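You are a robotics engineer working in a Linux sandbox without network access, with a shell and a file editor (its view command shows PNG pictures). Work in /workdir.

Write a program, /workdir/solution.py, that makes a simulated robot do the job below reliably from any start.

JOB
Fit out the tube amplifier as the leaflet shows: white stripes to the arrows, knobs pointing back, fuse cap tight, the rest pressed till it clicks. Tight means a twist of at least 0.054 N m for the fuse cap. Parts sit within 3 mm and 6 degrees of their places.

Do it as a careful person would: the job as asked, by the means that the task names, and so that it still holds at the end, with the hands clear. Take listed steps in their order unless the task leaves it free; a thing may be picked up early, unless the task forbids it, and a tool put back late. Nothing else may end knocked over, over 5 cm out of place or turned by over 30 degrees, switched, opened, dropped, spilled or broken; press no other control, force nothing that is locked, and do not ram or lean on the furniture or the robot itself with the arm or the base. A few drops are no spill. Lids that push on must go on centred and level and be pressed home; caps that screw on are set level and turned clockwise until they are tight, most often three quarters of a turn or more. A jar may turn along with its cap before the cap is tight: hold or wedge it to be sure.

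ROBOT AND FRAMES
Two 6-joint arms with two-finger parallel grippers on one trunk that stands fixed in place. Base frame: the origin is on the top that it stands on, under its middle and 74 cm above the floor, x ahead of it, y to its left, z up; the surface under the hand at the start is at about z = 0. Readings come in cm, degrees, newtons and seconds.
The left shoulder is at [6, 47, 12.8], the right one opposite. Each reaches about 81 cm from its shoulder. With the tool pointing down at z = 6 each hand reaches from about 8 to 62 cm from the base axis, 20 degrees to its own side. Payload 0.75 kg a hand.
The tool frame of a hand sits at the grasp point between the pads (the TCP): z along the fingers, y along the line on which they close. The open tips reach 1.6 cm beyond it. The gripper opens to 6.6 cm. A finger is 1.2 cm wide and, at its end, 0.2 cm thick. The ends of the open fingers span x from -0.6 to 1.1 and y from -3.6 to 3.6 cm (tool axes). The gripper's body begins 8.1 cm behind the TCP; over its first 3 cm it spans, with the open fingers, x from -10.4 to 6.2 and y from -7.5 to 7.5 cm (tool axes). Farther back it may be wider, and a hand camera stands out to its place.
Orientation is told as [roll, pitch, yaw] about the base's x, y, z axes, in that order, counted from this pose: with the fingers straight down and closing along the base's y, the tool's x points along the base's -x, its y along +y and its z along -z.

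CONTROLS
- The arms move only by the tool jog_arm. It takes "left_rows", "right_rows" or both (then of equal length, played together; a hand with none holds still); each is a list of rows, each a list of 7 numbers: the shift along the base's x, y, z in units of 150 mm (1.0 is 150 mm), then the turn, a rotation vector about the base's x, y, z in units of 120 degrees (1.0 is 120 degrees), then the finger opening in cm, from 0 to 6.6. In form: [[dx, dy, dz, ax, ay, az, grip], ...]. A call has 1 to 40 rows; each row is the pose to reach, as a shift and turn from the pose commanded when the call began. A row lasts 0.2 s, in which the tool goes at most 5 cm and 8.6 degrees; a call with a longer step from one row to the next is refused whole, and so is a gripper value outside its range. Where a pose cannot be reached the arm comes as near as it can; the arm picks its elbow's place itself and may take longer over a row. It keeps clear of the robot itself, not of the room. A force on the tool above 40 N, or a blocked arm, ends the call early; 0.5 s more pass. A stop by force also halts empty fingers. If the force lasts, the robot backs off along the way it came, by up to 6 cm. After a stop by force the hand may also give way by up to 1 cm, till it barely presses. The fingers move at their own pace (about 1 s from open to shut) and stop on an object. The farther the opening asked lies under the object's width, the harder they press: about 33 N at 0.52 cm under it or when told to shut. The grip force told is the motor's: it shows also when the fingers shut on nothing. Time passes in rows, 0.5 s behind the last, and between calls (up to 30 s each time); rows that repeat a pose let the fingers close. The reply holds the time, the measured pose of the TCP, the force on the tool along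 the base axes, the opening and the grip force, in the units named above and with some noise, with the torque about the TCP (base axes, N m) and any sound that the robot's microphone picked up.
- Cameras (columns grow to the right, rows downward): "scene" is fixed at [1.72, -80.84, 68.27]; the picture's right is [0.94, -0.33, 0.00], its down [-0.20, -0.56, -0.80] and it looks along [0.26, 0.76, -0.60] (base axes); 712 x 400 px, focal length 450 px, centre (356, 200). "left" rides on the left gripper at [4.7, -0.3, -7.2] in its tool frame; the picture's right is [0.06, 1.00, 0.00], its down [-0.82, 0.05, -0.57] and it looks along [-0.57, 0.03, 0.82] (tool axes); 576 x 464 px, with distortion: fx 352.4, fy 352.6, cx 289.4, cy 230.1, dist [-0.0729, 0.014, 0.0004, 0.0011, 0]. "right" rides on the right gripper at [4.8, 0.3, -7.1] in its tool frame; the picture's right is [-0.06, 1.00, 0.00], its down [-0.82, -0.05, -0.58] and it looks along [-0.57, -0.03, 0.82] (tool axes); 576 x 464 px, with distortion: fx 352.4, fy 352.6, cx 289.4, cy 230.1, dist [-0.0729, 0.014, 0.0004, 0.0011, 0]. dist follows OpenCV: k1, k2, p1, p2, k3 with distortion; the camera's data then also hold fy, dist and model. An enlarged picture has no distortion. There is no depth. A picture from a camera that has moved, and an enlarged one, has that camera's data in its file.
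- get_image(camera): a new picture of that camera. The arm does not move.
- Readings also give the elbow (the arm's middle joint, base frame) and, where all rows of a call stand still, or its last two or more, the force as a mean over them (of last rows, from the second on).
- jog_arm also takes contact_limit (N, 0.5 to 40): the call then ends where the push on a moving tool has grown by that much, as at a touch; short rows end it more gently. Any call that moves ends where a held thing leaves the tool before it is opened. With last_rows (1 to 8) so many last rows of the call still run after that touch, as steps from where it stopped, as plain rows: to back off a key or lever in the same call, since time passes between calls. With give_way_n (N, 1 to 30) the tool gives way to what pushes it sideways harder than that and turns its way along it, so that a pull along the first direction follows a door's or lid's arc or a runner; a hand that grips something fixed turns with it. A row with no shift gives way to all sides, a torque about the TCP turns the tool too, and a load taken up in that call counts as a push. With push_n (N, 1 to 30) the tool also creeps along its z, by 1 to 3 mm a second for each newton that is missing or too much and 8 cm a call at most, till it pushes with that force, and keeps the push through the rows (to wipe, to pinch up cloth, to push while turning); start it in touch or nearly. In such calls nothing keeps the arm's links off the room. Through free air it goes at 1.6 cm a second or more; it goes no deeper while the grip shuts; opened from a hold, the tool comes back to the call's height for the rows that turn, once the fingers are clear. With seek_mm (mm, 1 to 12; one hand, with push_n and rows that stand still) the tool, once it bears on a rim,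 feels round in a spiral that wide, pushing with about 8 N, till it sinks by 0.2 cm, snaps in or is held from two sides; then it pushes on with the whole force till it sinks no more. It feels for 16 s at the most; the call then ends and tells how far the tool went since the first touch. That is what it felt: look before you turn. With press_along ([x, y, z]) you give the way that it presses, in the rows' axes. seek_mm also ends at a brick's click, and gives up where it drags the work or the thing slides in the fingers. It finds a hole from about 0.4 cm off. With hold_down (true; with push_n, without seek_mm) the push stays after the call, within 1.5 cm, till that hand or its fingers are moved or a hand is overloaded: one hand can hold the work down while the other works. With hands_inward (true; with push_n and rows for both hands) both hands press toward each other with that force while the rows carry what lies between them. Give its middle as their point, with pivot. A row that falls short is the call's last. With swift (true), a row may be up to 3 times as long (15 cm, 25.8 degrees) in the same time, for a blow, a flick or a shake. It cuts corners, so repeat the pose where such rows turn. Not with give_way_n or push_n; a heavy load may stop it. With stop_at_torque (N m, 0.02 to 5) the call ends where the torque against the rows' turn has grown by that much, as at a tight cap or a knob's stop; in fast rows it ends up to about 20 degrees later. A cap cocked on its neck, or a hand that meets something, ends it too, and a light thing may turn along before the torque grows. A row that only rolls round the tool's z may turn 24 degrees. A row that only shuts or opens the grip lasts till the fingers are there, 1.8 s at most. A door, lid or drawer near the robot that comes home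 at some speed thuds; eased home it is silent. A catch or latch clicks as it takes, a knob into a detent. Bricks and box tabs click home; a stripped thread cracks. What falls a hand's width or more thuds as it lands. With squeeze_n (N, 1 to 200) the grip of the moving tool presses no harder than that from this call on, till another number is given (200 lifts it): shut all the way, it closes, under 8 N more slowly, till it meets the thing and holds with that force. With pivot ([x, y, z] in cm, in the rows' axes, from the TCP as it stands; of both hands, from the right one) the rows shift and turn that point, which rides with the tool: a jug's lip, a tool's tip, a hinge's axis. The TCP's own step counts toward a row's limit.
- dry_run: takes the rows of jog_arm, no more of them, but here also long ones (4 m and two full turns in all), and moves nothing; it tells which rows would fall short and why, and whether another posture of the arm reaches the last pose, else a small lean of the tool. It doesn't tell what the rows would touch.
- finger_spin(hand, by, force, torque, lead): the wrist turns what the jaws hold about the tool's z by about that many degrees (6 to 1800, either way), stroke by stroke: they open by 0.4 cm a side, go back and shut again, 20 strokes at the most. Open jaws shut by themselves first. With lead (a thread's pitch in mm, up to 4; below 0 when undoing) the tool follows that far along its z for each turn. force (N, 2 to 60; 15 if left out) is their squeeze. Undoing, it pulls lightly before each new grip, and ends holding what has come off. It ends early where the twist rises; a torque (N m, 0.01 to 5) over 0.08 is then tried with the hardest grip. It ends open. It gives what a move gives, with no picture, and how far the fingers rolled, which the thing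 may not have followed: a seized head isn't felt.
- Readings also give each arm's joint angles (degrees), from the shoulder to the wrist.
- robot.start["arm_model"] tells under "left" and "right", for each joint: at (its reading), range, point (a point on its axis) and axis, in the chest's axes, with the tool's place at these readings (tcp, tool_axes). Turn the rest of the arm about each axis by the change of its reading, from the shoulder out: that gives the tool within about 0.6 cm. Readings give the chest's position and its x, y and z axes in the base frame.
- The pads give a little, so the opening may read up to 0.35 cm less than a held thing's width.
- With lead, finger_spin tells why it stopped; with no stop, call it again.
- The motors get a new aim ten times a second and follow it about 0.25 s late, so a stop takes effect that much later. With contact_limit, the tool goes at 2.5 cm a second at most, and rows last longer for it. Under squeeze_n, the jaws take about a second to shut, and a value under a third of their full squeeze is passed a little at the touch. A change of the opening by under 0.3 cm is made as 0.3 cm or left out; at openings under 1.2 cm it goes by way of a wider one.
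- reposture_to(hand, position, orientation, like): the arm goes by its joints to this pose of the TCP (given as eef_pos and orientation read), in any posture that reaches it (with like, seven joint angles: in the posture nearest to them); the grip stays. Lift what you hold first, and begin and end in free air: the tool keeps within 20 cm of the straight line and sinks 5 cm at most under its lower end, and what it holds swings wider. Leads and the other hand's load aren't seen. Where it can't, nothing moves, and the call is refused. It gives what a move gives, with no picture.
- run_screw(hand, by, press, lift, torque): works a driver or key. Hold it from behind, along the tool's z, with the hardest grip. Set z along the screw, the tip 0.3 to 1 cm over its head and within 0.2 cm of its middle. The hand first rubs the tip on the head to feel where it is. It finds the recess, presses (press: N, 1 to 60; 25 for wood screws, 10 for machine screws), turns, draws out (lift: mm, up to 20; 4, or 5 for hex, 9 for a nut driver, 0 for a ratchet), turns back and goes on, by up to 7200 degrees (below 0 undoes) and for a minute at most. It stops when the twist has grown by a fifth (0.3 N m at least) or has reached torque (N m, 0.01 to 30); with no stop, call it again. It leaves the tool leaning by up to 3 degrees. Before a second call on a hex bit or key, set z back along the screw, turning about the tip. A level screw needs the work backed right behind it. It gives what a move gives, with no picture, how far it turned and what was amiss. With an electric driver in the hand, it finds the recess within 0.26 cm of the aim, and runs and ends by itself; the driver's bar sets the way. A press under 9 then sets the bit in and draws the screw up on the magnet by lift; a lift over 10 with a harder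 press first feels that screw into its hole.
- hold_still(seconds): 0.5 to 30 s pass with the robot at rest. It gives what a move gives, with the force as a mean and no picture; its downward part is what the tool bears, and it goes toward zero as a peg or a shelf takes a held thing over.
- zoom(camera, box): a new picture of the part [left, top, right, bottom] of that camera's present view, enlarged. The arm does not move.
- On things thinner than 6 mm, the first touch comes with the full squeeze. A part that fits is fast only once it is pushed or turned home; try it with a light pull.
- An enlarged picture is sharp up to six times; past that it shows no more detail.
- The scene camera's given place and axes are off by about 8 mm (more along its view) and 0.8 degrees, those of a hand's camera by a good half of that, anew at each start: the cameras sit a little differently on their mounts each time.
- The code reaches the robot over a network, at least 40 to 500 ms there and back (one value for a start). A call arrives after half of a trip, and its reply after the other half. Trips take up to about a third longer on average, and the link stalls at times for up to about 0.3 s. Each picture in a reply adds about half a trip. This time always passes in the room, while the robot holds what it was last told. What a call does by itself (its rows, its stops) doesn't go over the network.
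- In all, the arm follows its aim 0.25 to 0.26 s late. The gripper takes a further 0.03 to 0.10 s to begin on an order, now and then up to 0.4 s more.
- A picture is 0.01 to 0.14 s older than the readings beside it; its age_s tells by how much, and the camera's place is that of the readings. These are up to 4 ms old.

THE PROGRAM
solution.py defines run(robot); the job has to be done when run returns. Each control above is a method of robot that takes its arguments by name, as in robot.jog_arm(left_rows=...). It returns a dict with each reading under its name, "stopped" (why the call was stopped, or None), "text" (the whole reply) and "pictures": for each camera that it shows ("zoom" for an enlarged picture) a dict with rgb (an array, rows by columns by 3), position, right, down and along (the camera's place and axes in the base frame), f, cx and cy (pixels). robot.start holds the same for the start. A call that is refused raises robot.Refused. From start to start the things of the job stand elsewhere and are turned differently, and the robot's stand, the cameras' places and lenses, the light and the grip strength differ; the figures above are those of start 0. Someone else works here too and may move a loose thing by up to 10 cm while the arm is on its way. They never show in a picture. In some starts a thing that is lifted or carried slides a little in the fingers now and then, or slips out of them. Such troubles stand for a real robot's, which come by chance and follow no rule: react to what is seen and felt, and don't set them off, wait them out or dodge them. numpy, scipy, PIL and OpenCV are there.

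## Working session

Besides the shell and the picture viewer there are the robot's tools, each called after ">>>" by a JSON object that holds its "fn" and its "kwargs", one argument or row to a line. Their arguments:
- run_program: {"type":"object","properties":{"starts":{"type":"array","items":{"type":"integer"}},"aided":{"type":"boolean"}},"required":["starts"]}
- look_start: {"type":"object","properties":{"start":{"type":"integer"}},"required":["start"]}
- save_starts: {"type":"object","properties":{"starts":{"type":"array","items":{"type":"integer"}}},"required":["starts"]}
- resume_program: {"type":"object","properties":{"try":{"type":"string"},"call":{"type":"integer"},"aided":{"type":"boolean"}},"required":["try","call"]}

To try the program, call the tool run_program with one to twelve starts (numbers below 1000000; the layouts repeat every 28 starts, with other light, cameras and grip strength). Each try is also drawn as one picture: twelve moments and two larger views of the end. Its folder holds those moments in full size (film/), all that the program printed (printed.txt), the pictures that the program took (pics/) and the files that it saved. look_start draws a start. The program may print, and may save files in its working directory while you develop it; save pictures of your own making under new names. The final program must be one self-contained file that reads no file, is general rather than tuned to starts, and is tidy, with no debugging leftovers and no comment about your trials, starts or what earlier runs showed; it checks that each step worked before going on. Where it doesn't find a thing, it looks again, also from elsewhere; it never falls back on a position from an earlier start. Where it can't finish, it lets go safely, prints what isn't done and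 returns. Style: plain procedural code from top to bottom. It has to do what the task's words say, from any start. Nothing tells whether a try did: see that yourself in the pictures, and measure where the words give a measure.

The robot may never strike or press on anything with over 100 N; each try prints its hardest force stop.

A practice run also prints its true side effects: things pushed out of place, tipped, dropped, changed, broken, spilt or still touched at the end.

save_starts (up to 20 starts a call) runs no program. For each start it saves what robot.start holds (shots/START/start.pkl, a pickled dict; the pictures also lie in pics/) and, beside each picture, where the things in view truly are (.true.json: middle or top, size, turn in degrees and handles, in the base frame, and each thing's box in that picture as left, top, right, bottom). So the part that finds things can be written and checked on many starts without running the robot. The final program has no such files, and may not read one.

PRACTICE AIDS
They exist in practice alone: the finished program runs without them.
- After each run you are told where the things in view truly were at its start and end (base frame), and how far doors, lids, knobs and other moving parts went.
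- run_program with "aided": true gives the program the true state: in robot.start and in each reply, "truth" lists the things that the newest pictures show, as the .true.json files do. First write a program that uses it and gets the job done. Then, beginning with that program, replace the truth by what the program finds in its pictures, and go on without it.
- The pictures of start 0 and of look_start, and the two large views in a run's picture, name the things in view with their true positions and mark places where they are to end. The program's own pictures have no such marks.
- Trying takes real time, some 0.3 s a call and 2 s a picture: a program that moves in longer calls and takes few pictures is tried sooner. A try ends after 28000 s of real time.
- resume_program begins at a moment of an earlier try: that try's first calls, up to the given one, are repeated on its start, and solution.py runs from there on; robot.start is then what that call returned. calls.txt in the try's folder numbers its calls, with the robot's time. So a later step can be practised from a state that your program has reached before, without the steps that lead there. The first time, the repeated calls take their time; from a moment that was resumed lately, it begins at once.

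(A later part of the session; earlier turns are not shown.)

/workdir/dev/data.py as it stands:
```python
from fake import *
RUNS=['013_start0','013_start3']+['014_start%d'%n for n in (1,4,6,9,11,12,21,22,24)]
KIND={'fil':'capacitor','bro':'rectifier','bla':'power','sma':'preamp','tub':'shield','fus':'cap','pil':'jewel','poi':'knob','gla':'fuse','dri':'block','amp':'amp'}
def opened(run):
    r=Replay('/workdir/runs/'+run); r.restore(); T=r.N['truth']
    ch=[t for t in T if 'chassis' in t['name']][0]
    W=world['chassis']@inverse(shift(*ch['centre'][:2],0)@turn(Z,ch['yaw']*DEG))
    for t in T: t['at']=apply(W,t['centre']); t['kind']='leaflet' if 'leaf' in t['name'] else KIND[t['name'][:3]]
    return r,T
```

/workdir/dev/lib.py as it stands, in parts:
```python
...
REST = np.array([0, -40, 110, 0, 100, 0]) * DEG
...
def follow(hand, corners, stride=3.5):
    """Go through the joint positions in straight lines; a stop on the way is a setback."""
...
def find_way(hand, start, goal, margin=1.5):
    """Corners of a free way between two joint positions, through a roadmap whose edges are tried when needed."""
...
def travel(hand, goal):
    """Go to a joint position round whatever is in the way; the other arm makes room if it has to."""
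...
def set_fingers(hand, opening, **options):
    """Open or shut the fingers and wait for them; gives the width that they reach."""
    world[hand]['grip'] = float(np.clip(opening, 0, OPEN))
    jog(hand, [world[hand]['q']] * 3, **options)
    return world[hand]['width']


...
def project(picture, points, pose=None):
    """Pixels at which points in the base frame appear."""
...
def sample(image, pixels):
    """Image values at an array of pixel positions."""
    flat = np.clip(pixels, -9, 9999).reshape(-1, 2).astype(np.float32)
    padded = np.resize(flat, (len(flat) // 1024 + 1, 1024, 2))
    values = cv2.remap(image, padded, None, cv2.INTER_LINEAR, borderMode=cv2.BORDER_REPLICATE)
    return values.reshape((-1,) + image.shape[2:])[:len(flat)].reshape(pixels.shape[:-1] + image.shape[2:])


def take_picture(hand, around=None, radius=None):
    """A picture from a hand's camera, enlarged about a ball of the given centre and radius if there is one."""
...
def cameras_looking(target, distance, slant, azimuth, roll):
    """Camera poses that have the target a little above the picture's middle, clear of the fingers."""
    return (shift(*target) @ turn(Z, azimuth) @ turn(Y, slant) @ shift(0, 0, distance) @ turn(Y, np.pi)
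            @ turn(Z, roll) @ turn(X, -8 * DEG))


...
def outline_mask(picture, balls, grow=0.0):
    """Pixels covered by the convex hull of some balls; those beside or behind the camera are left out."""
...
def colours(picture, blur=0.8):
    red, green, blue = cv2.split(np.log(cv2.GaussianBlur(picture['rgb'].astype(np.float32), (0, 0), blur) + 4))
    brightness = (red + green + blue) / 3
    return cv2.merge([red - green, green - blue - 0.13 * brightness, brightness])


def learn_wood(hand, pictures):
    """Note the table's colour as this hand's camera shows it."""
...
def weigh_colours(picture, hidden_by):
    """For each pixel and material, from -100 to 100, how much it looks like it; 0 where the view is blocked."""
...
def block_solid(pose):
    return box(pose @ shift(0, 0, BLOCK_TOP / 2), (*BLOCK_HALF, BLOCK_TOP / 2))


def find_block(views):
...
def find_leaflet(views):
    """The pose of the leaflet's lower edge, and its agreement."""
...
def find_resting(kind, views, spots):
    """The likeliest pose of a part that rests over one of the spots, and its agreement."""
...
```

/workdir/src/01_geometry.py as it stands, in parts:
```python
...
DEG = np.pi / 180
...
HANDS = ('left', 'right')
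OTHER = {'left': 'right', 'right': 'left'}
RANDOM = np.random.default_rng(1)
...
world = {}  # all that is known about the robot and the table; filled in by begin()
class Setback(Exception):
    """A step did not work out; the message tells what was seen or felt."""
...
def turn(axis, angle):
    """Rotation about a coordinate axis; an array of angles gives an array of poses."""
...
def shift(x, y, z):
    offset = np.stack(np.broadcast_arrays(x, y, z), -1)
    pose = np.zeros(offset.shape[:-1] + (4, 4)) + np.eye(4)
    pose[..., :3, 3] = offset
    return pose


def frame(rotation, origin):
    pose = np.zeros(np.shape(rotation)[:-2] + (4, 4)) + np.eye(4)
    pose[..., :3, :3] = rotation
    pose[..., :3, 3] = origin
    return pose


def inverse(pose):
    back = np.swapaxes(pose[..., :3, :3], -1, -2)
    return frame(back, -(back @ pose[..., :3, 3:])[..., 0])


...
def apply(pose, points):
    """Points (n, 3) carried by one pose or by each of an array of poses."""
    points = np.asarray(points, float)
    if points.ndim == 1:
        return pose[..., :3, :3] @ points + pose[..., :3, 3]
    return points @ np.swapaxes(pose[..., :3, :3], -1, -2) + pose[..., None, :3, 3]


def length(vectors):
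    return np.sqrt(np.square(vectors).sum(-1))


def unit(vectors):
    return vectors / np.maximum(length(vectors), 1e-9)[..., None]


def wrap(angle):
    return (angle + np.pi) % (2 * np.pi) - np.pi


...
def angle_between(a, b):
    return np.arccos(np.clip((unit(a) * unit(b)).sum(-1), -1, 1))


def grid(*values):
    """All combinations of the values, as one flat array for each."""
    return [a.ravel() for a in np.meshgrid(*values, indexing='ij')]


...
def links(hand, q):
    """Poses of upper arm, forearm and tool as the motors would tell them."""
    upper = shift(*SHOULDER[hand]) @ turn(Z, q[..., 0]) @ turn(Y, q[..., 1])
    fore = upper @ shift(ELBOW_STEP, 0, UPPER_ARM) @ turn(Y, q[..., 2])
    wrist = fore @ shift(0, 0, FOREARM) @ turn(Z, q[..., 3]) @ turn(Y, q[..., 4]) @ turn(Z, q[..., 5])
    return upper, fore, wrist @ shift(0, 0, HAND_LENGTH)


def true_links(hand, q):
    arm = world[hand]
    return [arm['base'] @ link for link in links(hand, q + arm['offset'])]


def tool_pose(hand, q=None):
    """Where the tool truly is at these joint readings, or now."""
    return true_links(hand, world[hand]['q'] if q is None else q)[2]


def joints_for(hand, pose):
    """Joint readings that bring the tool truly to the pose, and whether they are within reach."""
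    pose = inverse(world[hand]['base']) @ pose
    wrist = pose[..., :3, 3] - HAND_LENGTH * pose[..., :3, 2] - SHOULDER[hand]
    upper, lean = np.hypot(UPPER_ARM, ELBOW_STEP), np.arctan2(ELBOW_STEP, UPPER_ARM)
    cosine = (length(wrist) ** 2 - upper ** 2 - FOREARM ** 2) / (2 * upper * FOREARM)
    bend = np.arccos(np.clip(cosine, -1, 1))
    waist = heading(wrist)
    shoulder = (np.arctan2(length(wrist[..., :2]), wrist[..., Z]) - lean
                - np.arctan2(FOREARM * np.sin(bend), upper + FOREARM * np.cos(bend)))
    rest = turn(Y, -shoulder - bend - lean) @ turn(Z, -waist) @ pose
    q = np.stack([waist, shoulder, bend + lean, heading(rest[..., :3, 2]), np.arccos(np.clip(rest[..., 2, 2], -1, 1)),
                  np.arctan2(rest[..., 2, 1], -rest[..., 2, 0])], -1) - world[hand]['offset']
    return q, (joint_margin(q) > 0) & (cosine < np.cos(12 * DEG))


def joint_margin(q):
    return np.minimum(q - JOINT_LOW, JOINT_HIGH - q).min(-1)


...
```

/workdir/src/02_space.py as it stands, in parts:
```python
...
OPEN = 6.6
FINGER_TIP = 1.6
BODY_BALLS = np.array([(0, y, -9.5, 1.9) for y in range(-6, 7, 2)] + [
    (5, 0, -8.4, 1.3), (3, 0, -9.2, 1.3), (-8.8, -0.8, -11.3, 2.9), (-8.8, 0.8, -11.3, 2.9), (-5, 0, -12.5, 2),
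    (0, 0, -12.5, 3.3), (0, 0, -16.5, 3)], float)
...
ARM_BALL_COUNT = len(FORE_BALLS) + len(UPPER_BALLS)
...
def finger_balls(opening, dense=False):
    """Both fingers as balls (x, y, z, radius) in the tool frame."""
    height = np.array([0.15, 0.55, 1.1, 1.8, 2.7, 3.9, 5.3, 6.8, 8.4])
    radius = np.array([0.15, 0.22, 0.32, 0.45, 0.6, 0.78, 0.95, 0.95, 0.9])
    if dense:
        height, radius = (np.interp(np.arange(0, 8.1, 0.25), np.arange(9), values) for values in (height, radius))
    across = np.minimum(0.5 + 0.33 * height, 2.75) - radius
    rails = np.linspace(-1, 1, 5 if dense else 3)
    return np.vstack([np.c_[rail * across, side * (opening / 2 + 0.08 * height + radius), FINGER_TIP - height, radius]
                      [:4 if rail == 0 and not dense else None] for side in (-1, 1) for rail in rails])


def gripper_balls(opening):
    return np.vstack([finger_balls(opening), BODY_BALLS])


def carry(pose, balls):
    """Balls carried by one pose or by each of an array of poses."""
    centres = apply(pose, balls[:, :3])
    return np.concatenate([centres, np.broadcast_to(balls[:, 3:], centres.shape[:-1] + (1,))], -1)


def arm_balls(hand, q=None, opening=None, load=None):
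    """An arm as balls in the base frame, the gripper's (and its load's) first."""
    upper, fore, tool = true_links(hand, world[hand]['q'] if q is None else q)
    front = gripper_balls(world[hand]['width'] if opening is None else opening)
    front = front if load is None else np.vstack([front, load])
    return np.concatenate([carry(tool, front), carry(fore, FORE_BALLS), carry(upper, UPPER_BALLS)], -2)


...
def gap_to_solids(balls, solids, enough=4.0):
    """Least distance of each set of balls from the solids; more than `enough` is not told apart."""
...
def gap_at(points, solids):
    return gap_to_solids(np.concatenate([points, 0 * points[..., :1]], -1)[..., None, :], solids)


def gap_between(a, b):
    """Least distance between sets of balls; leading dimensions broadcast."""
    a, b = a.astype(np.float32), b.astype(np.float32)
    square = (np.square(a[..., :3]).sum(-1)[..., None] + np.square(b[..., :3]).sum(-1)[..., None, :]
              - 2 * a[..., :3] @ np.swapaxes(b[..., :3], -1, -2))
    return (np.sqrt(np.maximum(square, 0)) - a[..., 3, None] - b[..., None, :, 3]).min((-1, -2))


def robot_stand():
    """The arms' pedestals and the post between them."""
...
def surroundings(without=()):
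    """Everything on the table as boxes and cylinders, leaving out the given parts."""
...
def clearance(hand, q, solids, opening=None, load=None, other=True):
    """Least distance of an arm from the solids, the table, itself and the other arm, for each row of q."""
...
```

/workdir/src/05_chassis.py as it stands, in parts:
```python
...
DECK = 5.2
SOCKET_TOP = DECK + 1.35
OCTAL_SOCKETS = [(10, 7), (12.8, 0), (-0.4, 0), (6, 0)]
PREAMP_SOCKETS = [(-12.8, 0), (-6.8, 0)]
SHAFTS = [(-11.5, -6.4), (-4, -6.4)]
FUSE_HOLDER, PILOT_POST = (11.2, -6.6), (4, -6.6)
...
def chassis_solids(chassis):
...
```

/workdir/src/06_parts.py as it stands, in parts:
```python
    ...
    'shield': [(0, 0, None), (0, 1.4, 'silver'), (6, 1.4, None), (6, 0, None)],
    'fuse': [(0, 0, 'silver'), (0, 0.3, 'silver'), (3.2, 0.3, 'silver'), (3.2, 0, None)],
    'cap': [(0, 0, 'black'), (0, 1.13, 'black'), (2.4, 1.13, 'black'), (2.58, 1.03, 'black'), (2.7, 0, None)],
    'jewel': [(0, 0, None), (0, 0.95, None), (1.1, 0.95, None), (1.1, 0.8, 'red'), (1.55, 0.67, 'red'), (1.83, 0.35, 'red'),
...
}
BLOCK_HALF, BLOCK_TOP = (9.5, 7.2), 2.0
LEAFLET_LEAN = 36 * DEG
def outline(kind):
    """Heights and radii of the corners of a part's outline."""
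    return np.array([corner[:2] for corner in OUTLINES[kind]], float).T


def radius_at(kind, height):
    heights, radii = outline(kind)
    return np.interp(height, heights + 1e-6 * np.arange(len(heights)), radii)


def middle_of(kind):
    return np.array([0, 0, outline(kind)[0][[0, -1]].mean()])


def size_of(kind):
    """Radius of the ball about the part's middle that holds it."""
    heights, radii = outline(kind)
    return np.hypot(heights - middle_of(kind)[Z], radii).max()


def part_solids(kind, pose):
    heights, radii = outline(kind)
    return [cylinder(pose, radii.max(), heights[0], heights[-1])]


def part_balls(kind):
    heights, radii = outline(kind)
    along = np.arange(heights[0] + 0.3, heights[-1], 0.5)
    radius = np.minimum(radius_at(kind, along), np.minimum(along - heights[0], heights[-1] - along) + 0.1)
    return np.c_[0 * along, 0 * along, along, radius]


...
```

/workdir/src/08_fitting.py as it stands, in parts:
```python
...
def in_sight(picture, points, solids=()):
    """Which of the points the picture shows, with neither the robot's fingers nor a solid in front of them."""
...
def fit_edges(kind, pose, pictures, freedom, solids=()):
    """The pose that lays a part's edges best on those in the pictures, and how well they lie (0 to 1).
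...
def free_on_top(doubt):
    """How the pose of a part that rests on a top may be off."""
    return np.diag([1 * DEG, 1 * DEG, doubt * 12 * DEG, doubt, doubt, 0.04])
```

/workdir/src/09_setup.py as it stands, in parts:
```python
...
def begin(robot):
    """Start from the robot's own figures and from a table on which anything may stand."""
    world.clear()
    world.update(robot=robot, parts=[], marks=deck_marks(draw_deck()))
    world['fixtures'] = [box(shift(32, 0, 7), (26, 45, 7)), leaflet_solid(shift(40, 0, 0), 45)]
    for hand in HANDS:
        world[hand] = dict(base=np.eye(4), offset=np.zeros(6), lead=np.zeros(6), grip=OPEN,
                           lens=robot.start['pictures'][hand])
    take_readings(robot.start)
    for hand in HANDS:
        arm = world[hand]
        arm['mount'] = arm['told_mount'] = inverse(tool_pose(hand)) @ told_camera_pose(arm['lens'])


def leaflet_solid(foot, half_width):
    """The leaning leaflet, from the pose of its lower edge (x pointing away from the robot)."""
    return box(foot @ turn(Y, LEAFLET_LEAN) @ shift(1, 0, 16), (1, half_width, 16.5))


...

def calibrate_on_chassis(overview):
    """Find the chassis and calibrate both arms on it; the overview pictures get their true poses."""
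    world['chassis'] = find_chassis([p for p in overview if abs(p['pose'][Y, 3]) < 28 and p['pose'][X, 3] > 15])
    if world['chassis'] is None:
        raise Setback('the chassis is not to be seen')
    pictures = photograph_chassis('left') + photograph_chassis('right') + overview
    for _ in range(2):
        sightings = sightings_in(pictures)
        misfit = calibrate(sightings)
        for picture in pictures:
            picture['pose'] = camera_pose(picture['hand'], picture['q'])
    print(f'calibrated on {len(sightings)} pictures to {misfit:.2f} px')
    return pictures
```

View /workdir/view/a.png

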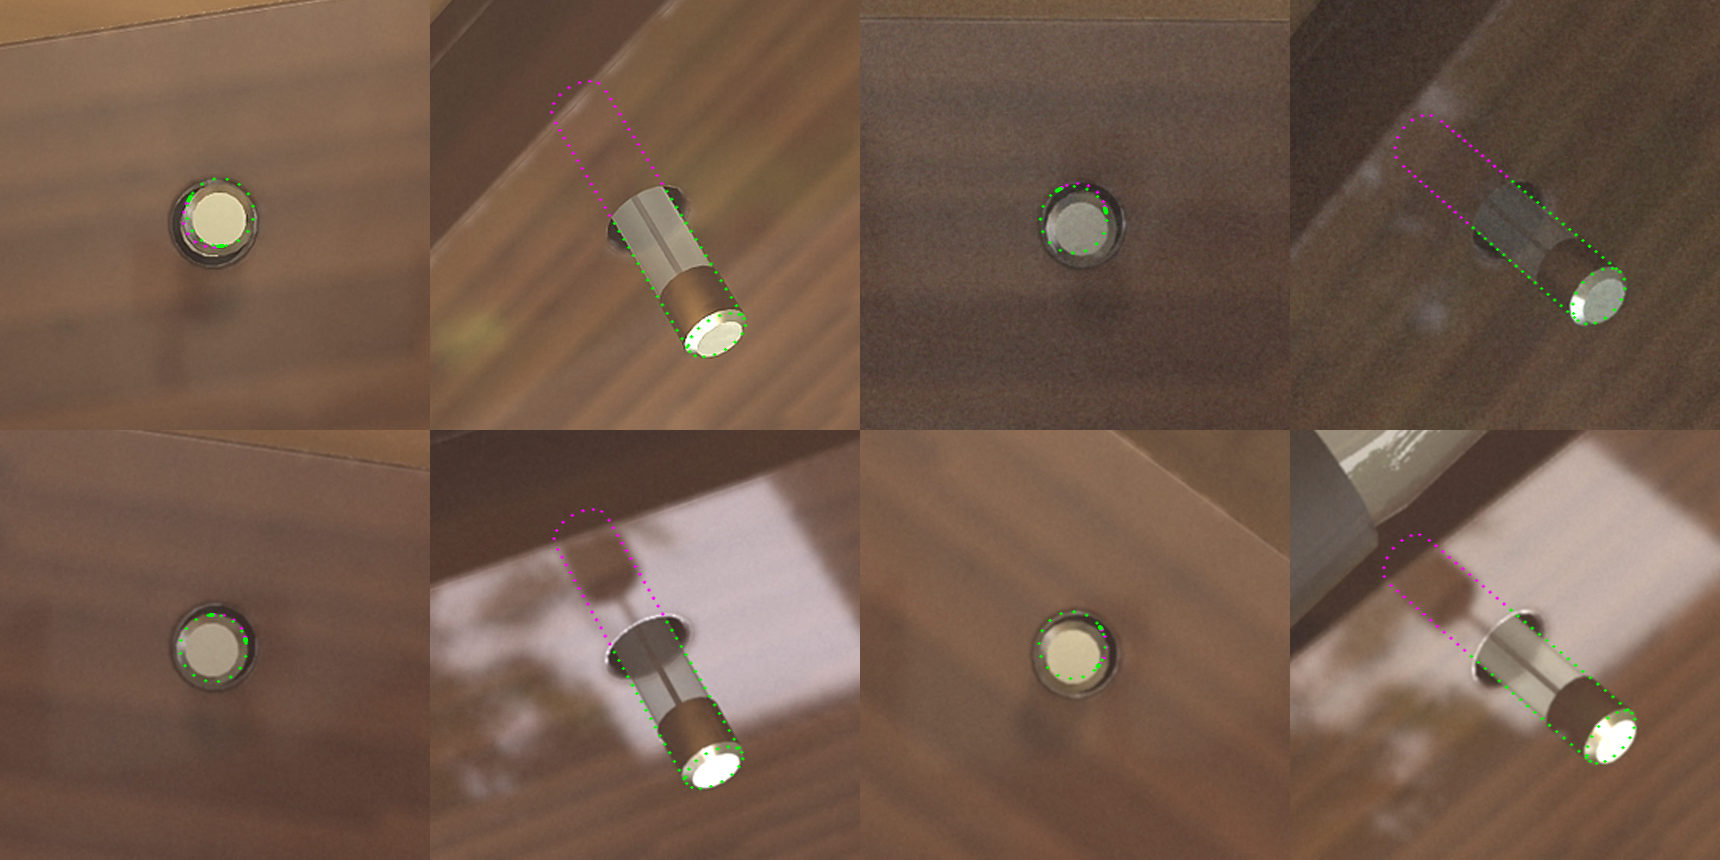

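```bash
cd /workdir && rm -f view/a.png && python3 - <<'EOF'
p='src/06_parts.py'; s=open(p).read()
s=s.replace("""    'fuse': [(0, 0, 'silver'), (0, 0.3, 'silver'), (3.2, 0.3, 'silver'), (3.2, 0, None)],
""","""    'fuse': [(0, 0, 'silver'), (0, 0.3, 'silver'), (0.65, 0.31, 'glass'), (2.55, 0.31, 'silver'), (3.2, 0.3, 'silver'),
             (3.2, 0, None)],
""")
s=s.replace("BLOCK_HALF, BLOCK_TOP =","""MARKS = {  # the white mark's middle line from (height, radius) to (height, radius), and its width
    'capacitor': ((0.25, 1.64), (0.95, 1.64), 0.4), 'rectifier': ((0.3, 1.68), (1.9, 1.68), 0.4),
    'power': ((0.3, 1.68), (1.7, 1.68), 0.4), 'knob': ((2.03, 0.45), (2.03, 1.15), 0.24),
}
JOBS = [('capacitor', OCTAL_SOCKETS[0], SOCKET_TOP), ('rectifier', OCTAL_SOCKETS[1], SOCKET_TOP),
        ('power', OCTAL_SOCKETS[2], SOCKET_TOP), ('power', OCTAL_SOCKETS[3], SOCKET_TOP),
        ('preamp', PREAMP_SOCKETS[0], DECK + 0.78), ('preamp', PREAMP_SOCKETS[1], DECK + 0.78),
        ('shield', PREAMP_SOCKETS[0], DECK + 0.1), ('shield', PREAMP_SOCKETS[1], DECK + 0.1),
        ('fuse', FUSE_HOLDER, DECK - 0.5), ('cap', FUSE_HOLDER, DECK + 0.9), ('jewel', PILOT_POST, DECK + 0.2),
        ('knob', SHAFTS[0], DECK + 0.3), ('knob', SHAFTS[1], DECK + 0.3)]
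BLOCK_HALF, BLOCK_TOP =""")
s+='''def pose_of(part):
    return part['pose'] if part['holder'] is None else tool_pose(part['holder']) @ part['in_tool']


def seat_of(job):
    """Where a part is to end: stripes to the front, pointers to the back."""
    kind, (x, y), height = job
    return world['chassis'] @ shift(x, y, height) @ turn(Z, (90 if kind == 'knob' else -90) * DEG)


def turned_over(kind, pose):
    return pose @ shift(*middle_of(kind)) @ turn(X, np.pi) @ shift(*-middle_of(kind))


'''
open(p,'w').write(s)

p='src/01_geometry.py'; s=open(p).read()
s=s.replace("""    return [arm['base'] @ link for link in links(hand, q + arm['offset'])]""","""    upper, fore, tool = (arm['base'] @ link for link in links(hand, q + arm['offset']))
    return upper, fore, tool @ arm['fingers']""")
s=s.replace("pose = inverse(world[hand]['base']) @ pose\n","pose = inverse(world[hand]['base']) @ pose @ inverse(world[hand]['fingers'])\n")
open(p,'w').write(s)

p='src/02_space.py'; s=open(p).read()
s=s.replace("np.minimum(0.5 + 0.33 * height, 2.75)","np.minimum(0.65 + 0.3 * height, 2.75)").replace("np.c_[rail * across, side","np.c_[0.1 + rail * across, side")
open(p,'w').write(s)

p='src/08_fitting.py'; s=open(p).read()
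s+='''def free_in_fingers(tool, doubt):
    """How the pose of a held part may be off: mostly by a slide or a swing between the pads."""
    return np.diag([1.5 * DEG, doubt * 20 * DEG, 1.5 * DEG, doubt, 0.08, doubt]) @ np.kron(np.eye(2), tool[:3, :3].T)


def find_mark(kind, pose, pictures, solids=()):
    """The angle about the part's axis at which the pictures show its white mark, or None."""
    (low, inner), (high, outer), width = MARKS[kind]
    angles, share, across = np.arange(360) * DEG, np.linspace(0, 1, 7), np.array([-0.85, -0.3, 0, 0.3, 0.85]) * width
    line = np.stack(np.broadcast_arrays((inner + share * (outer - inner))[:, None], across, (low + share * (high - low))[:, None]), -1)
    frames = pose @ turn(Z, angles)
    points = apply(frames, line.reshape(-1, 3)).reshape(360, 7, 5, 3)
    normals = frames[:, :3, :3] @ unit(np.array([high - low, 0, inner - outer]) * (1 if high > low else -1))
    total, weights = np.zeros(360), np.zeros(360)
    for picture in pictures:
        light = sample(colours(picture)[..., 2], project(picture, points))
        contrast = np.median(light[..., 1:4].min(-1) - light[..., ::4].max(-1), 1)
        facing = (normals * unit(picture['pose'][:3, 3] - points[:, 3, 2])).sum(1)
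        weight = np.clip(facing - 0.25, 0, 0.4) * in_sight(picture, points[:, 3, 2], solids)
        total, weights = total + weight * contrast, weights + weight
    contrast = total / (weights + 0.05)
    if contrast.max() < 0.25:
        return None
    near = (contrast > 0.5 * contrast.max()) & (np.abs(wrap(angles - angles[contrast.argmax()])) < 12 * DEG)
    return np.angle((contrast * np.exp(1j * angles))[near].sum())


def copper_stem(pose, pictures):
    """How plainly the pictures show the copper stem in the lower third of a preamp tube."""
    plain = []
    for picture in pictures:
        across = unit(np.cross(pose[:3, Z], picture['pose'][:3, 3] - pose[:3, 3]))
        points = apply(pose, np.outer(np.linspace(0.3, 1, 8), (0, 0, 1))) + np.linspace(-0.2, 0.2, 21)[:, None, None] * across
        redness = sample(colours(picture)[..., 0], project(picture, points)).mean(1)
        plain.append(redness.max() - np.median(redness))
    return np.mean(plain)


def openness(pose, pictures):
    """Above 0 where the pictures show a shield's open end at its bottom, below 0 where it is at its top."""
    angles, vote = np.arange(0, 360, 30) * DEG, 0
    for picture, (height, way) in itertools.product(pictures, ((0, -1), (6, 1))):
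        facing = way * pose[:3, Z] @ unit(picture['pose'][:3, 3] - apply(pose, (0, 0, height)))
        rings = apply(pose, [[(r * np.cos(a), r * np.sin(a), height) for a in angles] for r in (0.25, 0.9)])
        if facing > 0.35 and in_sight(picture, rings[1]).mean() > 0.7:
            middle, ring = np.median(sample(colours(picture)[..., 2], project(picture, rings)), 1)
            vote += way * facing * np.clip(ring - middle - 0.18, -0.18, 0.18)
    return vote


'''
open(p,'w').write(s)

p='src/09_setup.py'; s=open(p).read()
s=s.replace("dict(base=np.eye(4), offset","dict(base=np.eye(4), fingers=np.eye(4), offset")
s=s.replace("""    print(f'calibrated on""","""    for hand in HANDS:
        find_fingertips(hand, [picture for picture in pictures if picture['hand'] == hand])
        learn_wood(hand, overview)
    print(f'calibrated on""")
s=s.replace('''def calibrate_on_chassis(''','''def find_fingertips(hand, pictures):
    """Move the hand's tool frame to where its camera shows the middle between the open fingers."""
    arm = world[hand]
    image = np.percentile([picture['rgb'].mean(2) for picture in pictures], 75, axis=0).astype(np.float32)

    def edge(x, y, places, way):
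        points = np.stack(np.broadcast_arrays(x, y, FINGER_TIP), -1)
        light = cv2.GaussianBlur(sample(image, project(arm['lens'], points, arm['mount'])).mean(1), (0, 0), 3).ravel()
        return places[(way * np.gradient(light)).argmax()]

    xs, ys, tips = np.arange(0.3, 1.4, 0.01), np.arange(2.8, 3.8, 0.01), []
    for side in (-1, 1):
        y = side * edge(np.linspace(0.25, 0.5, 6), side * ys[:, None], ys, -1)
        tips.append((edge(xs[:, None], y + side * np.linspace(0.1, 0.25, 6), xs, 1) - 0.7, y, 0))
    arm['fingers'] = shift(*np.mean(tips, 0))
    arm['mount'] = inverse(arm['fingers']) @ arm['mount']


def calibrate_on_chassis(''')
open(p,'w').write(s)
EOF
cat > src/10_looking.py <<'EOF'
# ---------------------------------------------------------------- looking for parts

TABLE_SPOTS = np.c_[(*grid(np.arange(-4, 66, 0.7), np.arange(-55, 55, 0.7), [0]),)]
SEARCH_ORDER = ('capacitor', 'rectifier', 'power', 'shield', 'preamp', 'jewel', 'knob', 'cap')  # the plainest first


def new_part(kind, pose):
    return {'kind': kind, 'pose': pose, 'holder': None, 'in_tool': None, 'fitted': False}


def standing_solids():
    """What hides the table: the robot's stand, the chassis with what is on it, and the leaflet."""
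    fitted = [solid for part in world['parts'] if part['fitted'] for solid in part_solids(part['kind'], part['pose'])]
    return robot_stand() + chassis_solids(world['chassis']) + fitted + [leaflet_solid(world['leaflet'] @ shift(-0.5, 0, 0), 23.5)]


def survey(pictures):
    """Find the leaflet, the block and all the parts that are still loose."""
    views = [weigh_colours(picture, robot_stand() + chassis_solids(world['chassis'])) for picture in pictures]
    (leaflet, leaflet_fit), (block, block_fit) = find_leaflet(views), find_block(views)
    if min(leaflet_fit, block_fit) < 0.3:
        raise Setback('the leaflet or the block is not to be seen')
    world.update(leaflet=leaflet, block=block, parts=[part for part in world['parts'] if part['fitted']])
    world['fixtures'] = chassis_solids(world['chassis']) + [leaflet_solid(leaflet, 22), block_solid(block)]
    missing = [kind for kind, _, _ in JOBS]
    for part in world['parts']:
        missing.remove(part['kind'])
    views = [weigh_colours(picture, standing_solids()) for picture in pictures]
    for kind in sorted(set(missing) - {'fuse'}, key=SEARCH_ORDER.index):
        for _ in range(missing.count(kind)):
            pose, fit = find_resting(kind, views, TABLE_SPOTS)
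            if fit > 0.35:
                world['parts'].append(new_part(kind, pose))
                for view in views:
                    covered = outline_mask(view, carry(pose, part_balls(kind)), 0.3)
                    view['evidence'][covered], view['open'][covered] = 0, False
                    view['solids'] += part_solids(kind, pose)
    if 'fuse' in missing:
        ends = block @ shift([-7.6, 7.6], 0, 0.4)
        world['parts'].append(new_part('fuse', ends[length(ends[:, :3, 3]).argmin()]))


def direction(slant, azimuth):
    return np.stack(np.broadcast_arrays(np.sin(slant) * np.cos(azimuth), np.sin(slant) * np.sin(azimuth), np.cos(slant)), -1)


def view_part(hand, part, wished, earlier=(), border=1.0):
    """An enlarged picture of a part from as near to one of the wished directions as can be, unlike the earlier ones."""
    kind, pose = part['kind'], pose_of(part)
    target, balls = apply(pose, middle_of(kind)), arm_balls(OTHER[hand])
    slant, azimuth, distance = grid(np.arange(0, 101, 10) * DEG, np.arange(0, 360, 15) * DEG, (19, 26, 36))
    ways = direction(slant, azimuth)
    heights = np.linspace(max(outline(kind)[0][0], 0), outline(kind)[0][-1], 6)
    points = apply(pose, np.outer(heights, (0, 0, 1)))
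    sights = unit((target + ways * distance[:, None])[:, None] - points)
    along = ((balls[:, :3] - points[:, None]) * sights[:, :, None]).sum(-1)
    aside = np.square(balls[:, :3] - points[:, None]).sum(-1) - along ** 2
    blocked = ((aside < np.square(balls[:, 3] + 0.5)) & (along > 0.3) & (along < distance[:, None, None])).any(-1)
    rays = points[:, None] + sights[:, :, None] * np.arange(1.5, 20)[:, None]
    blocked |= gap_at(rays, surroundings(without=[part])).min(-1) < 0.6
    cost = 2.5 * angle_between(ways[:, None], np.reshape(wished, (-1, 3))).min(1) + 4 * blocked.mean(1) + 0.03 * distance
    for picture in earlier:
        cost += 4 * np.maximum(np.abs(ways @ unit(picture['pose'][:3, 3] - target)) - 0.55, 0)
    eye, roll = grid(np.arange(len(ways)), np.arange(0, 360, 30) * DEG)
    q, ok = joints_for(hand, cameras_looking(target, distance[eye], slant[eye], azimuth[eye], roll) @ inverse(world[hand]['mount']))
    q = q[ok][np.argsort((cost[eye] + 0.15 * length(q - world[hand]['q']))[ok])]
    for some in np.array_split(q, len(q) // 150 + 1):
        for goal in some[clearance(hand, some, surroundings(), OPEN) > 2][:2]:
            way = find_way(hand, world[hand]['q'], goal)
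            if way is not None:
                follow(hand, way)
                return take_picture(hand, target, size_of(kind) + border)
    raise Setback(f'the {hand} camera cannot get a view of the {kind}')


def rest(hand):
    """Take an empty hand out of the way, with its fingers open."""
    if np.abs(world[hand]['q'] - REST).max() > 5 * DEG:
        travel(hand, REST)
    if world[hand]['grip'] < OPEN:
        set_fingers(hand, OPEN)


def ring_of_directions(slant, pose=np.eye(4)):
    return direction(slant, np.arange(0, 360, 10) * DEG) @ pose[:3, :3].T


def measure_resting(part, hand):
    """Look closely at a part that rests somewhere: whether it is still there, just how it lies, where its mark is."""
    kind, solids = part['kind'], surroundings(without=[part])
    lying = abs(part['pose'][Z, Z]) < 0.9
    pictures = [view_part(hand, part, ring_of_directions(0 if lying else 35 * DEG), border=2.5)]
    ends = np.array([part['pose'][:3, Z], -part['pose'][:3, Z]])
    wished = unit(ends + (0, 0, 1)) if kind == 'shield' and lying else ring_of_directions(45 * DEG)
    pictures.append(view_part(hand, part, wished, pictures, border=2.5))
    guesses = [shift(x, y, 0) @ part['pose'] for x, y in zip(*grid((-0.5, 0, 0.5), (-0.5, 0, 0.5)))] if kind == 'fuse' else []
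    if kind != 'fuse':
        neighbours = [s for other in world['parts'] if other is not part for s in part_solids(other['kind'], other['pose'])]
        views = [weigh_colours(picture, standing_solids() + neighbours) for picture in pictures]
        near = length(TABLE_SPOTS[:, :2] - apply(part['pose'], middle_of(kind))[:2]) < 2.2
        pose, fit = find_resting(kind, views, TABLE_SPOTS[near])
        if fit < 0.3:
            raise Setback(f'the {kind} is no longer where it was seen')
        guesses = [pose, turned_over(kind, pose)] if kind == 'preamp' and lying else [pose]
    fits = [fit_edges(kind, guess, pictures, free_on_top(0.25), solids) for guess in guesses]
    pose, fit = max(fits, key=lambda found: found[1] + (copper_stem(found[0], pictures) if kind == 'preamp' else 0))
    if kind == 'shield' and openness(pose, pictures) < 0:
        pose = turned_over(kind, pose)
    part['pose'] = pose
    for _ in range(3 if kind in MARKS else 0):
        angle = find_mark(kind, pose, pictures, solids)
        if angle is not None:
            part['pose'] = pose @ turn(Z, angle)
            break
        pictures.append(view_part(hand, part, unit(np.outer((-1, 1), pose[:3, Y]) + (0, 0, 0.8)) if lying else ring_of_directions(55 * DEG), pictures))
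    return fit


def measure_held(part):
    """Have the free hand's camera look at a held part, and note how it sits in the fingers."""
    kind, holder = part['kind'], part['holder']
    hand, pose, solids = OTHER[holder], pose_of(part), surroundings()
    if world[hand]['grip'] < OPEN:
        set_fingers(hand, OPEN)
    slant = (45 if kind == 'knob' else 80) * DEG
    wished = direction(slant, np.array([-35, 35]) * DEG) @ pose[:3, :3].T if kind in MARKS else ring_of_directions(slant, pose)
    pictures = [view_part(hand, part, wished)]
    pictures.append(view_part(hand, part, wished, pictures))
    pictures.append(take_picture(holder, apply(pose, middle_of(kind)), size_of(kind) + 1))
    pose, fit = fit_edges(kind, pose, pictures, free_in_fingers(tool_pose(holder), 0.3), solids)
    angle = find_mark(kind, pose, pictures, solids) if kind in MARKS else None
    part['in_tool'] = inverse(tool_pose(holder)) @ pose @ turn(Z, angle or 0)
    return fit, angle


EOF
cat > src/11_planning.py <<'EOF'
# ---------------------------------------------------------------- choosing grasps
# A grasp is the tool's pose in the part's frame. Those of a kind form a grid: the height at which the
# pads meet the part, the tool's tilt away from coming down the axis, and its turn about the axis.

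GRIP_HEIGHTS = {'capacitor': (2, 3.3, 4.6, 5.8), 'rectifier': (1.1, 5.7, 9.2), 'power': (1, 3.2, 4.8, 6.4),
                'preamp': (0.8, 1.6, 2.5, 3.4), 'shield': (0.9, 2.2, 3.6, 5), 'fuse': (0.4, 1.0, 1.6, 2.2, 2.8),
                'cap': (1.3, 2.1), 'jewel': (0.95,), 'knob': (1.5,)}
TILTS, TURNS = np.arange(-165, 181, 15) * DEG, np.arange(0, 360, 15) * DEG
SPARE = 1.2  # how much wider than a part the fingers open
HAND_OVER_COST, SET_DOWN_COST, HOPELESS = 2.5, 3.0, 1000.0


def grasps_of(kind):
    """All grasps of a kind, the widths that they grip, and how ill they suit the part itself."""
    if kind not in world['grasps']:
        height, tilt, azimuth = grid(GRIP_HEIGHTS[kind], TILTS, TURNS)
        radius = radius_at(kind, height)
        beyond = np.clip(radius - 0.45, 0.25, 0.8)
        grasps = turn(Z, azimuth) @ shift(0, 0, height) @ turn(Y, np.pi + tilt) @ shift(0, 0, beyond - FINGER_TIP)
        cost = np.zeros(len(grasps))
        for i in range(0, len(grasps), len(TURNS)):
            gap = gap_between(carry(grasps[i], gripper_balls(2 * radius[i])), part_balls(kind))
            body = gap_between(carry(grasps[i], BODY_BALLS), part_balls(kind))
            cost[i:i + len(TURNS)] = 0 if gap > -0.12 and body > 0.8 else HOPELESS
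        world['grasps'][kind] = grasps, 2 * radius, cost
    return world['grasps'][kind]


def reach_costs(hand, tools, widths, solids, moves):
    """The cost of having the open hand at each tool pose and at each of the moves' (n, 3) offsets from it."""
    q, ok = joints_for(hand, tools)
    gap, margin = np.full(len(tools), 4.0), joint_margin(q)
    for move in [np.zeros(3)] + moves:
        moved, reached = joints_for(hand, shift(*move.T) @ tools)
        ok &= reached & (np.abs(moved - q).max(-1) < 45 * DEG)
        margin = np.minimum(margin, joint_margin(moved))
        for width in np.unique(widths):
            some = np.flatnonzero(ok & (widths == width))
            if len(some):
                gap[some] = np.minimum(gap[some], clearance(hand, moved[some], solids, width + SPARE, other=False))
        ok &= gap > 0.12
    awkward = np.maximum(1 - margin / (12 * DEG), 0) + np.maximum(1 - q[:, 4] / (30 * DEG), 0)
    return np.where(ok & (margin > 2 * DEG), 0.4 / np.maximum(gap, 0.1) + awkward, HOPELESS)


def pick_costs(hand, kind, pose, solids, grasps, widths):
    tools = pose @ grasps
    back, up = -tools[:, :3, Z], np.array([0, 0, 1.0])
    closing, lean = np.abs(tools[:, Z, Y]), angle_between(back, up)
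    cost = np.full(len(tools), HOPELESS)
    some = (closing < 0.3) & (lean < 92 * DEG)
    cost[some] = reach_costs(hand, tools[some], widths[some], solids, [2 * back[some], 5 * back[some], 4 * up])
    return cost + 2 * closing + 0.5 * lean ** 2


def fit_costs(hand, kind, seat, solids, grasps, widths):
    tools = seat @ grasps
    back, up = -tools[:, :3, Z], np.array([0, 0, 1.0])
    lean = angle_between(back, up)
    cost = np.full(len(tools), HOPELESS)
    some = lean < MOST_LEAN.get(kind, 92) * DEG
    rise = (6 if kind == 'shield' else 3) * up
    cost[some] = reach_costs(hand, tools[some], widths[some], solids, [rise / 2, rise, 3 * back[some]])
    return cost + 1.5 * lean ** 2


MOST_LEAN = {'cap': 10}


def crowding(grasp, width, grasps, widths):
    """The cost of passing a part from one grasp to each of the others."""
    giver, gap = carry(grasp, gripper_balls(width + SPARE / 2)), np.zeros(len(grasps))
    for other in np.unique(widths):
        gap[widths == other] = gap_between(carry(grasps[widths == other], gripper_balls(other + SPARE / 2)), giver)
    return np.where(gap > 0.3, HAND_OVER_COST + 0.8 / np.maximum(gap, 0.1), HOPELESS)


def passing_costs(kind):
    """The cost of passing a part from each of its grasps to each other one."""
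    if kind not in world['passes']:
        grasps, widths, misfit = grasps_of(kind)
        costs = np.full((len(grasps), len(grasps)), HOPELESS, np.float16)
        for first in np.flatnonzero(misfit == 0)[::len(TURNS)]:
            row = (crowding(grasps[first], widths[first], grasps, widths) + misfit).reshape(-1, len(TURNS))
            costs[first:first + len(TURNS)] = [np.roll(row, step, 1).ravel() for step in range(len(TURNS))]
        world['passes'] = {kind: costs}
    return world['passes'][kind]


def any_turn(costs):
    """For each grasp, the least cost of those that differ from it only by a turn about the part's axis."""
    return np.repeat(costs.reshape(-1, len(TURNS)).min(1), len(TURNS))


def costs_to_go(part, job):
    """For each hand and grasp, the least cost of getting the part home from there."""
    kind, solids = part['kind'], surroundings(without=[part])
    grasps, widths, misfit = grasps_of(kind)
    to_go = {hand: fit_costs(hand, kind, seat_of(job), solids, grasps, widths) + misfit for hand in HANDS}
    if kind not in MARKS:
        to_go = {hand: any_turn(to_go[hand]) for hand in HANDS}
    for _ in range(3):
        for hand in HANDS:
            useful = to_go[OTHER[hand]] < HOPELESS
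            if useful.any():
                to_go[hand] = np.minimum(to_go[hand], (passing_costs(kind)[:, useful] + np.float32(to_go[OTHER[hand]][useful])).min(1))
    return to_go


def meeting(giver, held, taken, kind, widths):
    """A pose in free air at which one hand can take a part over from the other, or None."""
    count, taker, solids = 2500, OTHER[giver], surroundings()
    poses = frame(Rotation.random(count, RANDOM).as_matrix(), RANDOM.uniform((18, -12, 18), (46, 12, 36), (count, 3)))
    poses = poses @ shift(*-middle_of(kind))
    stances = [(giver, held, widths[0]), (taker, taken, widths[1])]
    stances += [(hand, grasp @ shift(0, 0, -6), width) for hand, grasp, width in stances]
    q, ok = zip(*(joints_for(hand, poses @ grasp) for hand, grasp, _ in stances))
    q = np.array(q)
    ease = np.minimum(joint_margin(q).min(0), q[..., 4].min(0) - 15 * DEG)
    some = np.flatnonzero(np.all(ok, 0) & (ease > 4 * DEG) & (np.abs(q[:2] - q[2:]).max((0, 2)) < 40 * DEG))
    cost = 0.08 * poses[:, Z, 3] - 3 * np.minimum(ease, 20 * DEG) + 0.15 * length(q[:2] - REST).sum(0)
    some = some[np.argsort(cost[some])[:60]]
    if len(some) == 0:
        return None
    balls = [arm_balls(hand, joints[some], width + SPARE) for (hand, _, width), joints in zip(stances, q)]
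    clear = gap_to_solids(carry(poses[some], part_balls(kind)), solids) > 2.5
    for i, (hand, _, width) in enumerate(stances):
        clear &= clearance(hand, q[i][some], solids, width + SPARE, other=False) > 2
        clear &= gap_between(balls[i][:, -ARM_BALL_COUNT:], balls[1 - i % 2]) > 1.5
    return poses[some[clear][0]] if clear.any() else None


EOF
sed -i "s/world.update(robot=robot, parts=\[\], /world.update(robot=robot, parts=[], grasps={}, passes={}, /" src/09_setup.py
dev/build.sh >/dev/null; cat > dev/t29.py <<'EOF'
from data import *
import time
for run in RUNS[int(sys.argv[1])::2]:
    r,T=opened(run); P=[r.picture(i) for i in list(r.F)[:14]]
    for h in HANDS: learn_wood(h,P)
    world['parts']=[]; survey(P); out=run[4:]; t0=time.time()
    for job in JOBS:
        kind=job[0]; part=[p for p in world['parts'] if p['kind']==kind and not p['fitted']][0]
        if kind in MARKS: part['pose']=part['pose']@turn(Z,np.pi/2)
        G,W,M=grasps_of(kind); so=surroundings([part]); V=costs_to_go(part,job)
        pk={h:pick_costs(h,kind,part['pose'],so,G,W)+M for h in HANDS}; h=min(HANDS,key=lambda h:(pk[h]+V[h]).min()); i=(pk[h]+V[h]).argmin()
        H_,T_,A_=grid(GRIP_HEIGHTS[kind],TILTS/DEG,TURNS/DEG); d=lambda h,i:f'{h[0]}{H_[i]}/{T_[i]:.0f}'
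        s=f'{kind[:3]} {pk[h][i]:.1f}+{V[h][i]:.1f} '+d(h,i)
        for n in range(3):
            c=passing_costs(kind)[i]+V[OTHER[h]]
            if c.min()>V[h][i]+.01 or c.min()>900: break
            j=c.argmin(); s+='>'+d(OTHER[h],j)+('' if meeting(h,G[i],G[j],kind,(W[i],W[j])) is not None else '?'); h,i=OTHER[h],j
        out+=' | '+s; part.update(fitted=True,pose=seat_of(job))
    print(out,round(time.time()-t0),flush=True)
EOF
cd dev; export OMP_NUM_THREADS=1; (python3 t29.py 0 > /tmp/a.txt 2>&1 & python3 t29.py 1; wait; cat /tmp/a.txt)
```

```text
start3 | cap 1.9+3.0 l2.0/-90>r5.8/0 | rec 0.8+1.5 r1.1/45 | pow 0.5+3.3 l4.8/-90>r6.4/0 | pow 0.5+2.9 l1.0/-90>r6.4/0 | pre 0.9+3.3 l0.8/-90>r3.4/0 | pre 1.8+1.2 l2.5/-45 | shi 1.5+1.3 r5.0/45 | shi 1.7+2.6 r5.0/45 | fus 0.4+1.6 l2.8/0 | cap 0.3+0.5 r2.1/0 | jew 0.9+0.6 r0.95/0 | kno 0.5+0.4 r1.5/0 | kno 0.5+0.4 r1.5/0 26
start4 | cap 0.4+3.0 l2.0/90>r5.8/0 | rec 0.3+3.0 l5.7/-90>r9.2/0 | pow 0.5+3.0 l1.0/-90>r6.4/15 | pow 0.3+0.6 l6.4/30 | pre 0.9+3.6 l0.8/90>r3.4/30 | pre 1.5+1.8 l3.4/-60 | shi 1.1+1.3 r5.0/-45 | shi 1.1+1.3 r5.0/-45 | fus 0.7+1.9 l2.8/30 | cap 0.3+0.5 r2.1/0 | jew 0.9+0.6 r0.95/0 | kno 0.6+0.5 r1.5/15 | kno 0.5+0.4 r1.5/0 28
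start9 | cap 0.4+3.0 l2.0/-90>r5.8/0 | rec 1.3+1.9 r9.2/-45 | pow 0.5+2.9 l1.0/-90>r6.4/0 | pow 0.6+3.0 l1.0/75>r6.4/0 | pre 1.2+3.6 l0.8/105>r3.4/30 | pre 1.8+1.2 l3.4/-45 | shi 0.7+3.2 r0.9/-90>l5.0/0 | shi 1.6+1.1 r5.0/30 | fus 0.5+1.6 l2.8/15 | cap 0.3+0.5 r2.1/0 | jew 0.9+0.6 r0.95/0 | kno 0.7+0.5 r1.5/-15 | kno 0.5+0.4 r1.5/0 27
start12 | cap 0.4+3.0 l2.0/-90>r5.8/0 | rec 0.3+3.0 l5.7/-90>r9.2/0 | pow 0.6+3.1 r1.0/75>l6.4/15 | pow 0.5+1.4 l6.4/-45 | pre 1.8+1.1 l3.4/-45 | pre 1.8+1.2 l2.5/-45 | shi 1.5+1.3 l2.2/45 | shi 0.7+3.2 r0.9/90>l5.0/0 | fus 0.7+2.0 l2.8/30 | cap 0.3+0.5 r2.1/0 | jew 0.9+0.6 r0.95/0 | kno 0.5+0.4 r1.5/0 | kno 0.5+0.4 r1.5/0 25
start22 | cap 0.7+1.8 r4.6/60 | rec 0.4+2.9 l1.1/90>r9.2/-15 | pow 0.5+3.0 l1.0/-90>r6.4/15 | pow 0.5+3.0 l1.0/-90>r6.4/0 | pre 1.6+2.1 l1.6/-60 | pre 1.5+1.8 l3.4/-60 | shi 1.6+0.8 r5.0/30 | shi 0.7+3.6 r0.9/-90>l5.0/30 | fus 0.4+1.6 l2.8/0 | cap 0.3+0.5 r2.1/0 | jew 1.1+4.7 r0.95/-120>l0.95/0 | kno 0.5+12.7 r1.5/0>l1.5/180>r1.5/-90>l1.5/-15 | kno 1.0+1.4 r1.5/15 26
start0 | cap 0.6+3.1 l2.0/75>r5.8/0 | rec 0.4+2.8 l1.1/90>r9.2/0 | pow 0.5+3.0 r1.0/-90>l6.4/-15 | pow 2.3+0.7 r6.4/30 | pre 1.8+1.1 l3.4/-45 | pre 0.9+3.4 l0.8/90>r3.4/0 | shi 1.1+1.4 r2.2/-45 | shi 0.7+3.2 r0.9/-90>l5.0/0 | fus 0.7+2.0 l2.8/30 | cap 0.3+0.5 r2.1/0 | jew 0.9+0.6 r0.95/0 | kno 0.5+0.4 r1.5/0 | kno 0.5+0.4 r1.5/0 26
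start1 | cap 0.9+3.5 l2.0/60>r5.8/0 | rec 0.5+3.7 r1.1/105>l9.2/45 | pow 0.5+2.9 l1.0/-90>r6.4/0 | pow 0.6+3.0 l1.0/75>r6.4/0 | pre 0.9+3.4 l0.8/90>r3.4/0 | pre 1.5+2.2 l3.4/-60 | shi 0.7+3.2 r0.9/90>l5.0/0 | shi 1.1+1.3 r5.0/-45 | fus 0.7+1.9 l2.8/30 | cap 0.3+0.5 r2.1/0 | jew 0.9+0.6 r0.95/0 | kno 0.5+0.4 r1.5/0 | kno 0.5+0.4 r1.5/0 27
start6 | cap 0.2+0.3 l3.3/-15 | rec 0.4+2.8 l1.1/90>r9.2/0 | pow 0.5+3.0 l1.0/-90>r6.4/15 | pow 0.6+3.0 l1.0/75>r6.4/0 | pre 2.0+1.9 l0.8/-45 | pre 1.5+4.4 l2.5/120>r3.4/30 | shi 0.7+3.2 r0.9/-90>l5.0/0 | shi 0.7+3.4 l0.9/-90>r5.0/-15 | fus 0.5+1.6 l2.8/15 | cap 0.3+0.5 r2.1/0 | jew 0.9+0.6 r0.95/0 | kno 0.5+0.4 l1.5/0 | kno 0.5+0.4 r1.5/0 27
start11 | cap 0.6+2.1 l2.0/-60 | rec 0.5+1.0 l9.2/45 | pow 0.5+2.9 l1.0/-90>r6.4/0 | pow 0.5+3.0 l1.0/-90>r6.4/0 | pre 0.3+1.0 l3.4/-30 | pre 0.9+3.4 l0.8/-90>r3.4/0 | shi 1.2+2.0 r5.0/60 | shi 1.2+2.1 r5.0/60 | fus 0.4+1.6 l2.8/0 | cap 0.3+11.9 r2.1/0>l1.3/75>r1.3/180>l2.1/0 | jew 0.9+0.6 r0.95/0 | kno 0.5+0.4 r1.5/0 | kno 0.5+0.4 r1.5/0 27
start21 | cap 0.4+3.0 l2.0/-90>r5.8/0 | rec 0.4+1.8 r9.2/60 | pow 0.5+2.9 l1.0/-90>r6.4/0 | pow 0.6+2.9 l1.0/105>r6.4/0 | pre 1000.9+0.2 l3.4/15 | pre 1.5+1.8 l3.4/-60 | shi 1.3+1.4 r2.2/-45 | shi 1.1+1.4 r2.2/-45 | fus 1.3+2.1 r2.8/-30 | cap 0.3+0.5 r2.1/0 | jew 0.9+0.6 r0.95/0 | kno 0.5+0.4 r1.5/0 | kno 0.5+0.4 r1.5/0 27
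start24 | cap 0.9+3.3 l5.8/-120>r5.8/0 | rec 0.4+2.8 l1.1/-90>r9.2/0 | pow 0.9+3.9 l6.4/-90>r6.4/-15 | pow 2.9+2.9 l1.0/105>r6.4/0 | pre 1000.9+0.2 l3.4/15 | pre 1.5+1.8 l3.4/-60 | shi 1.1+1.6 r5.0/-45 | shi 1.5+2.0 r2.2/60 | fus 0.5+1.6 l2.8/15 | cap 0.3+0.5 r2.1/0 | jew 0.9+0.6 r0.95/0 | kno 0.8+0.8 r1.5/30 | kno 0.5+0.4 r1.5/0 27
```

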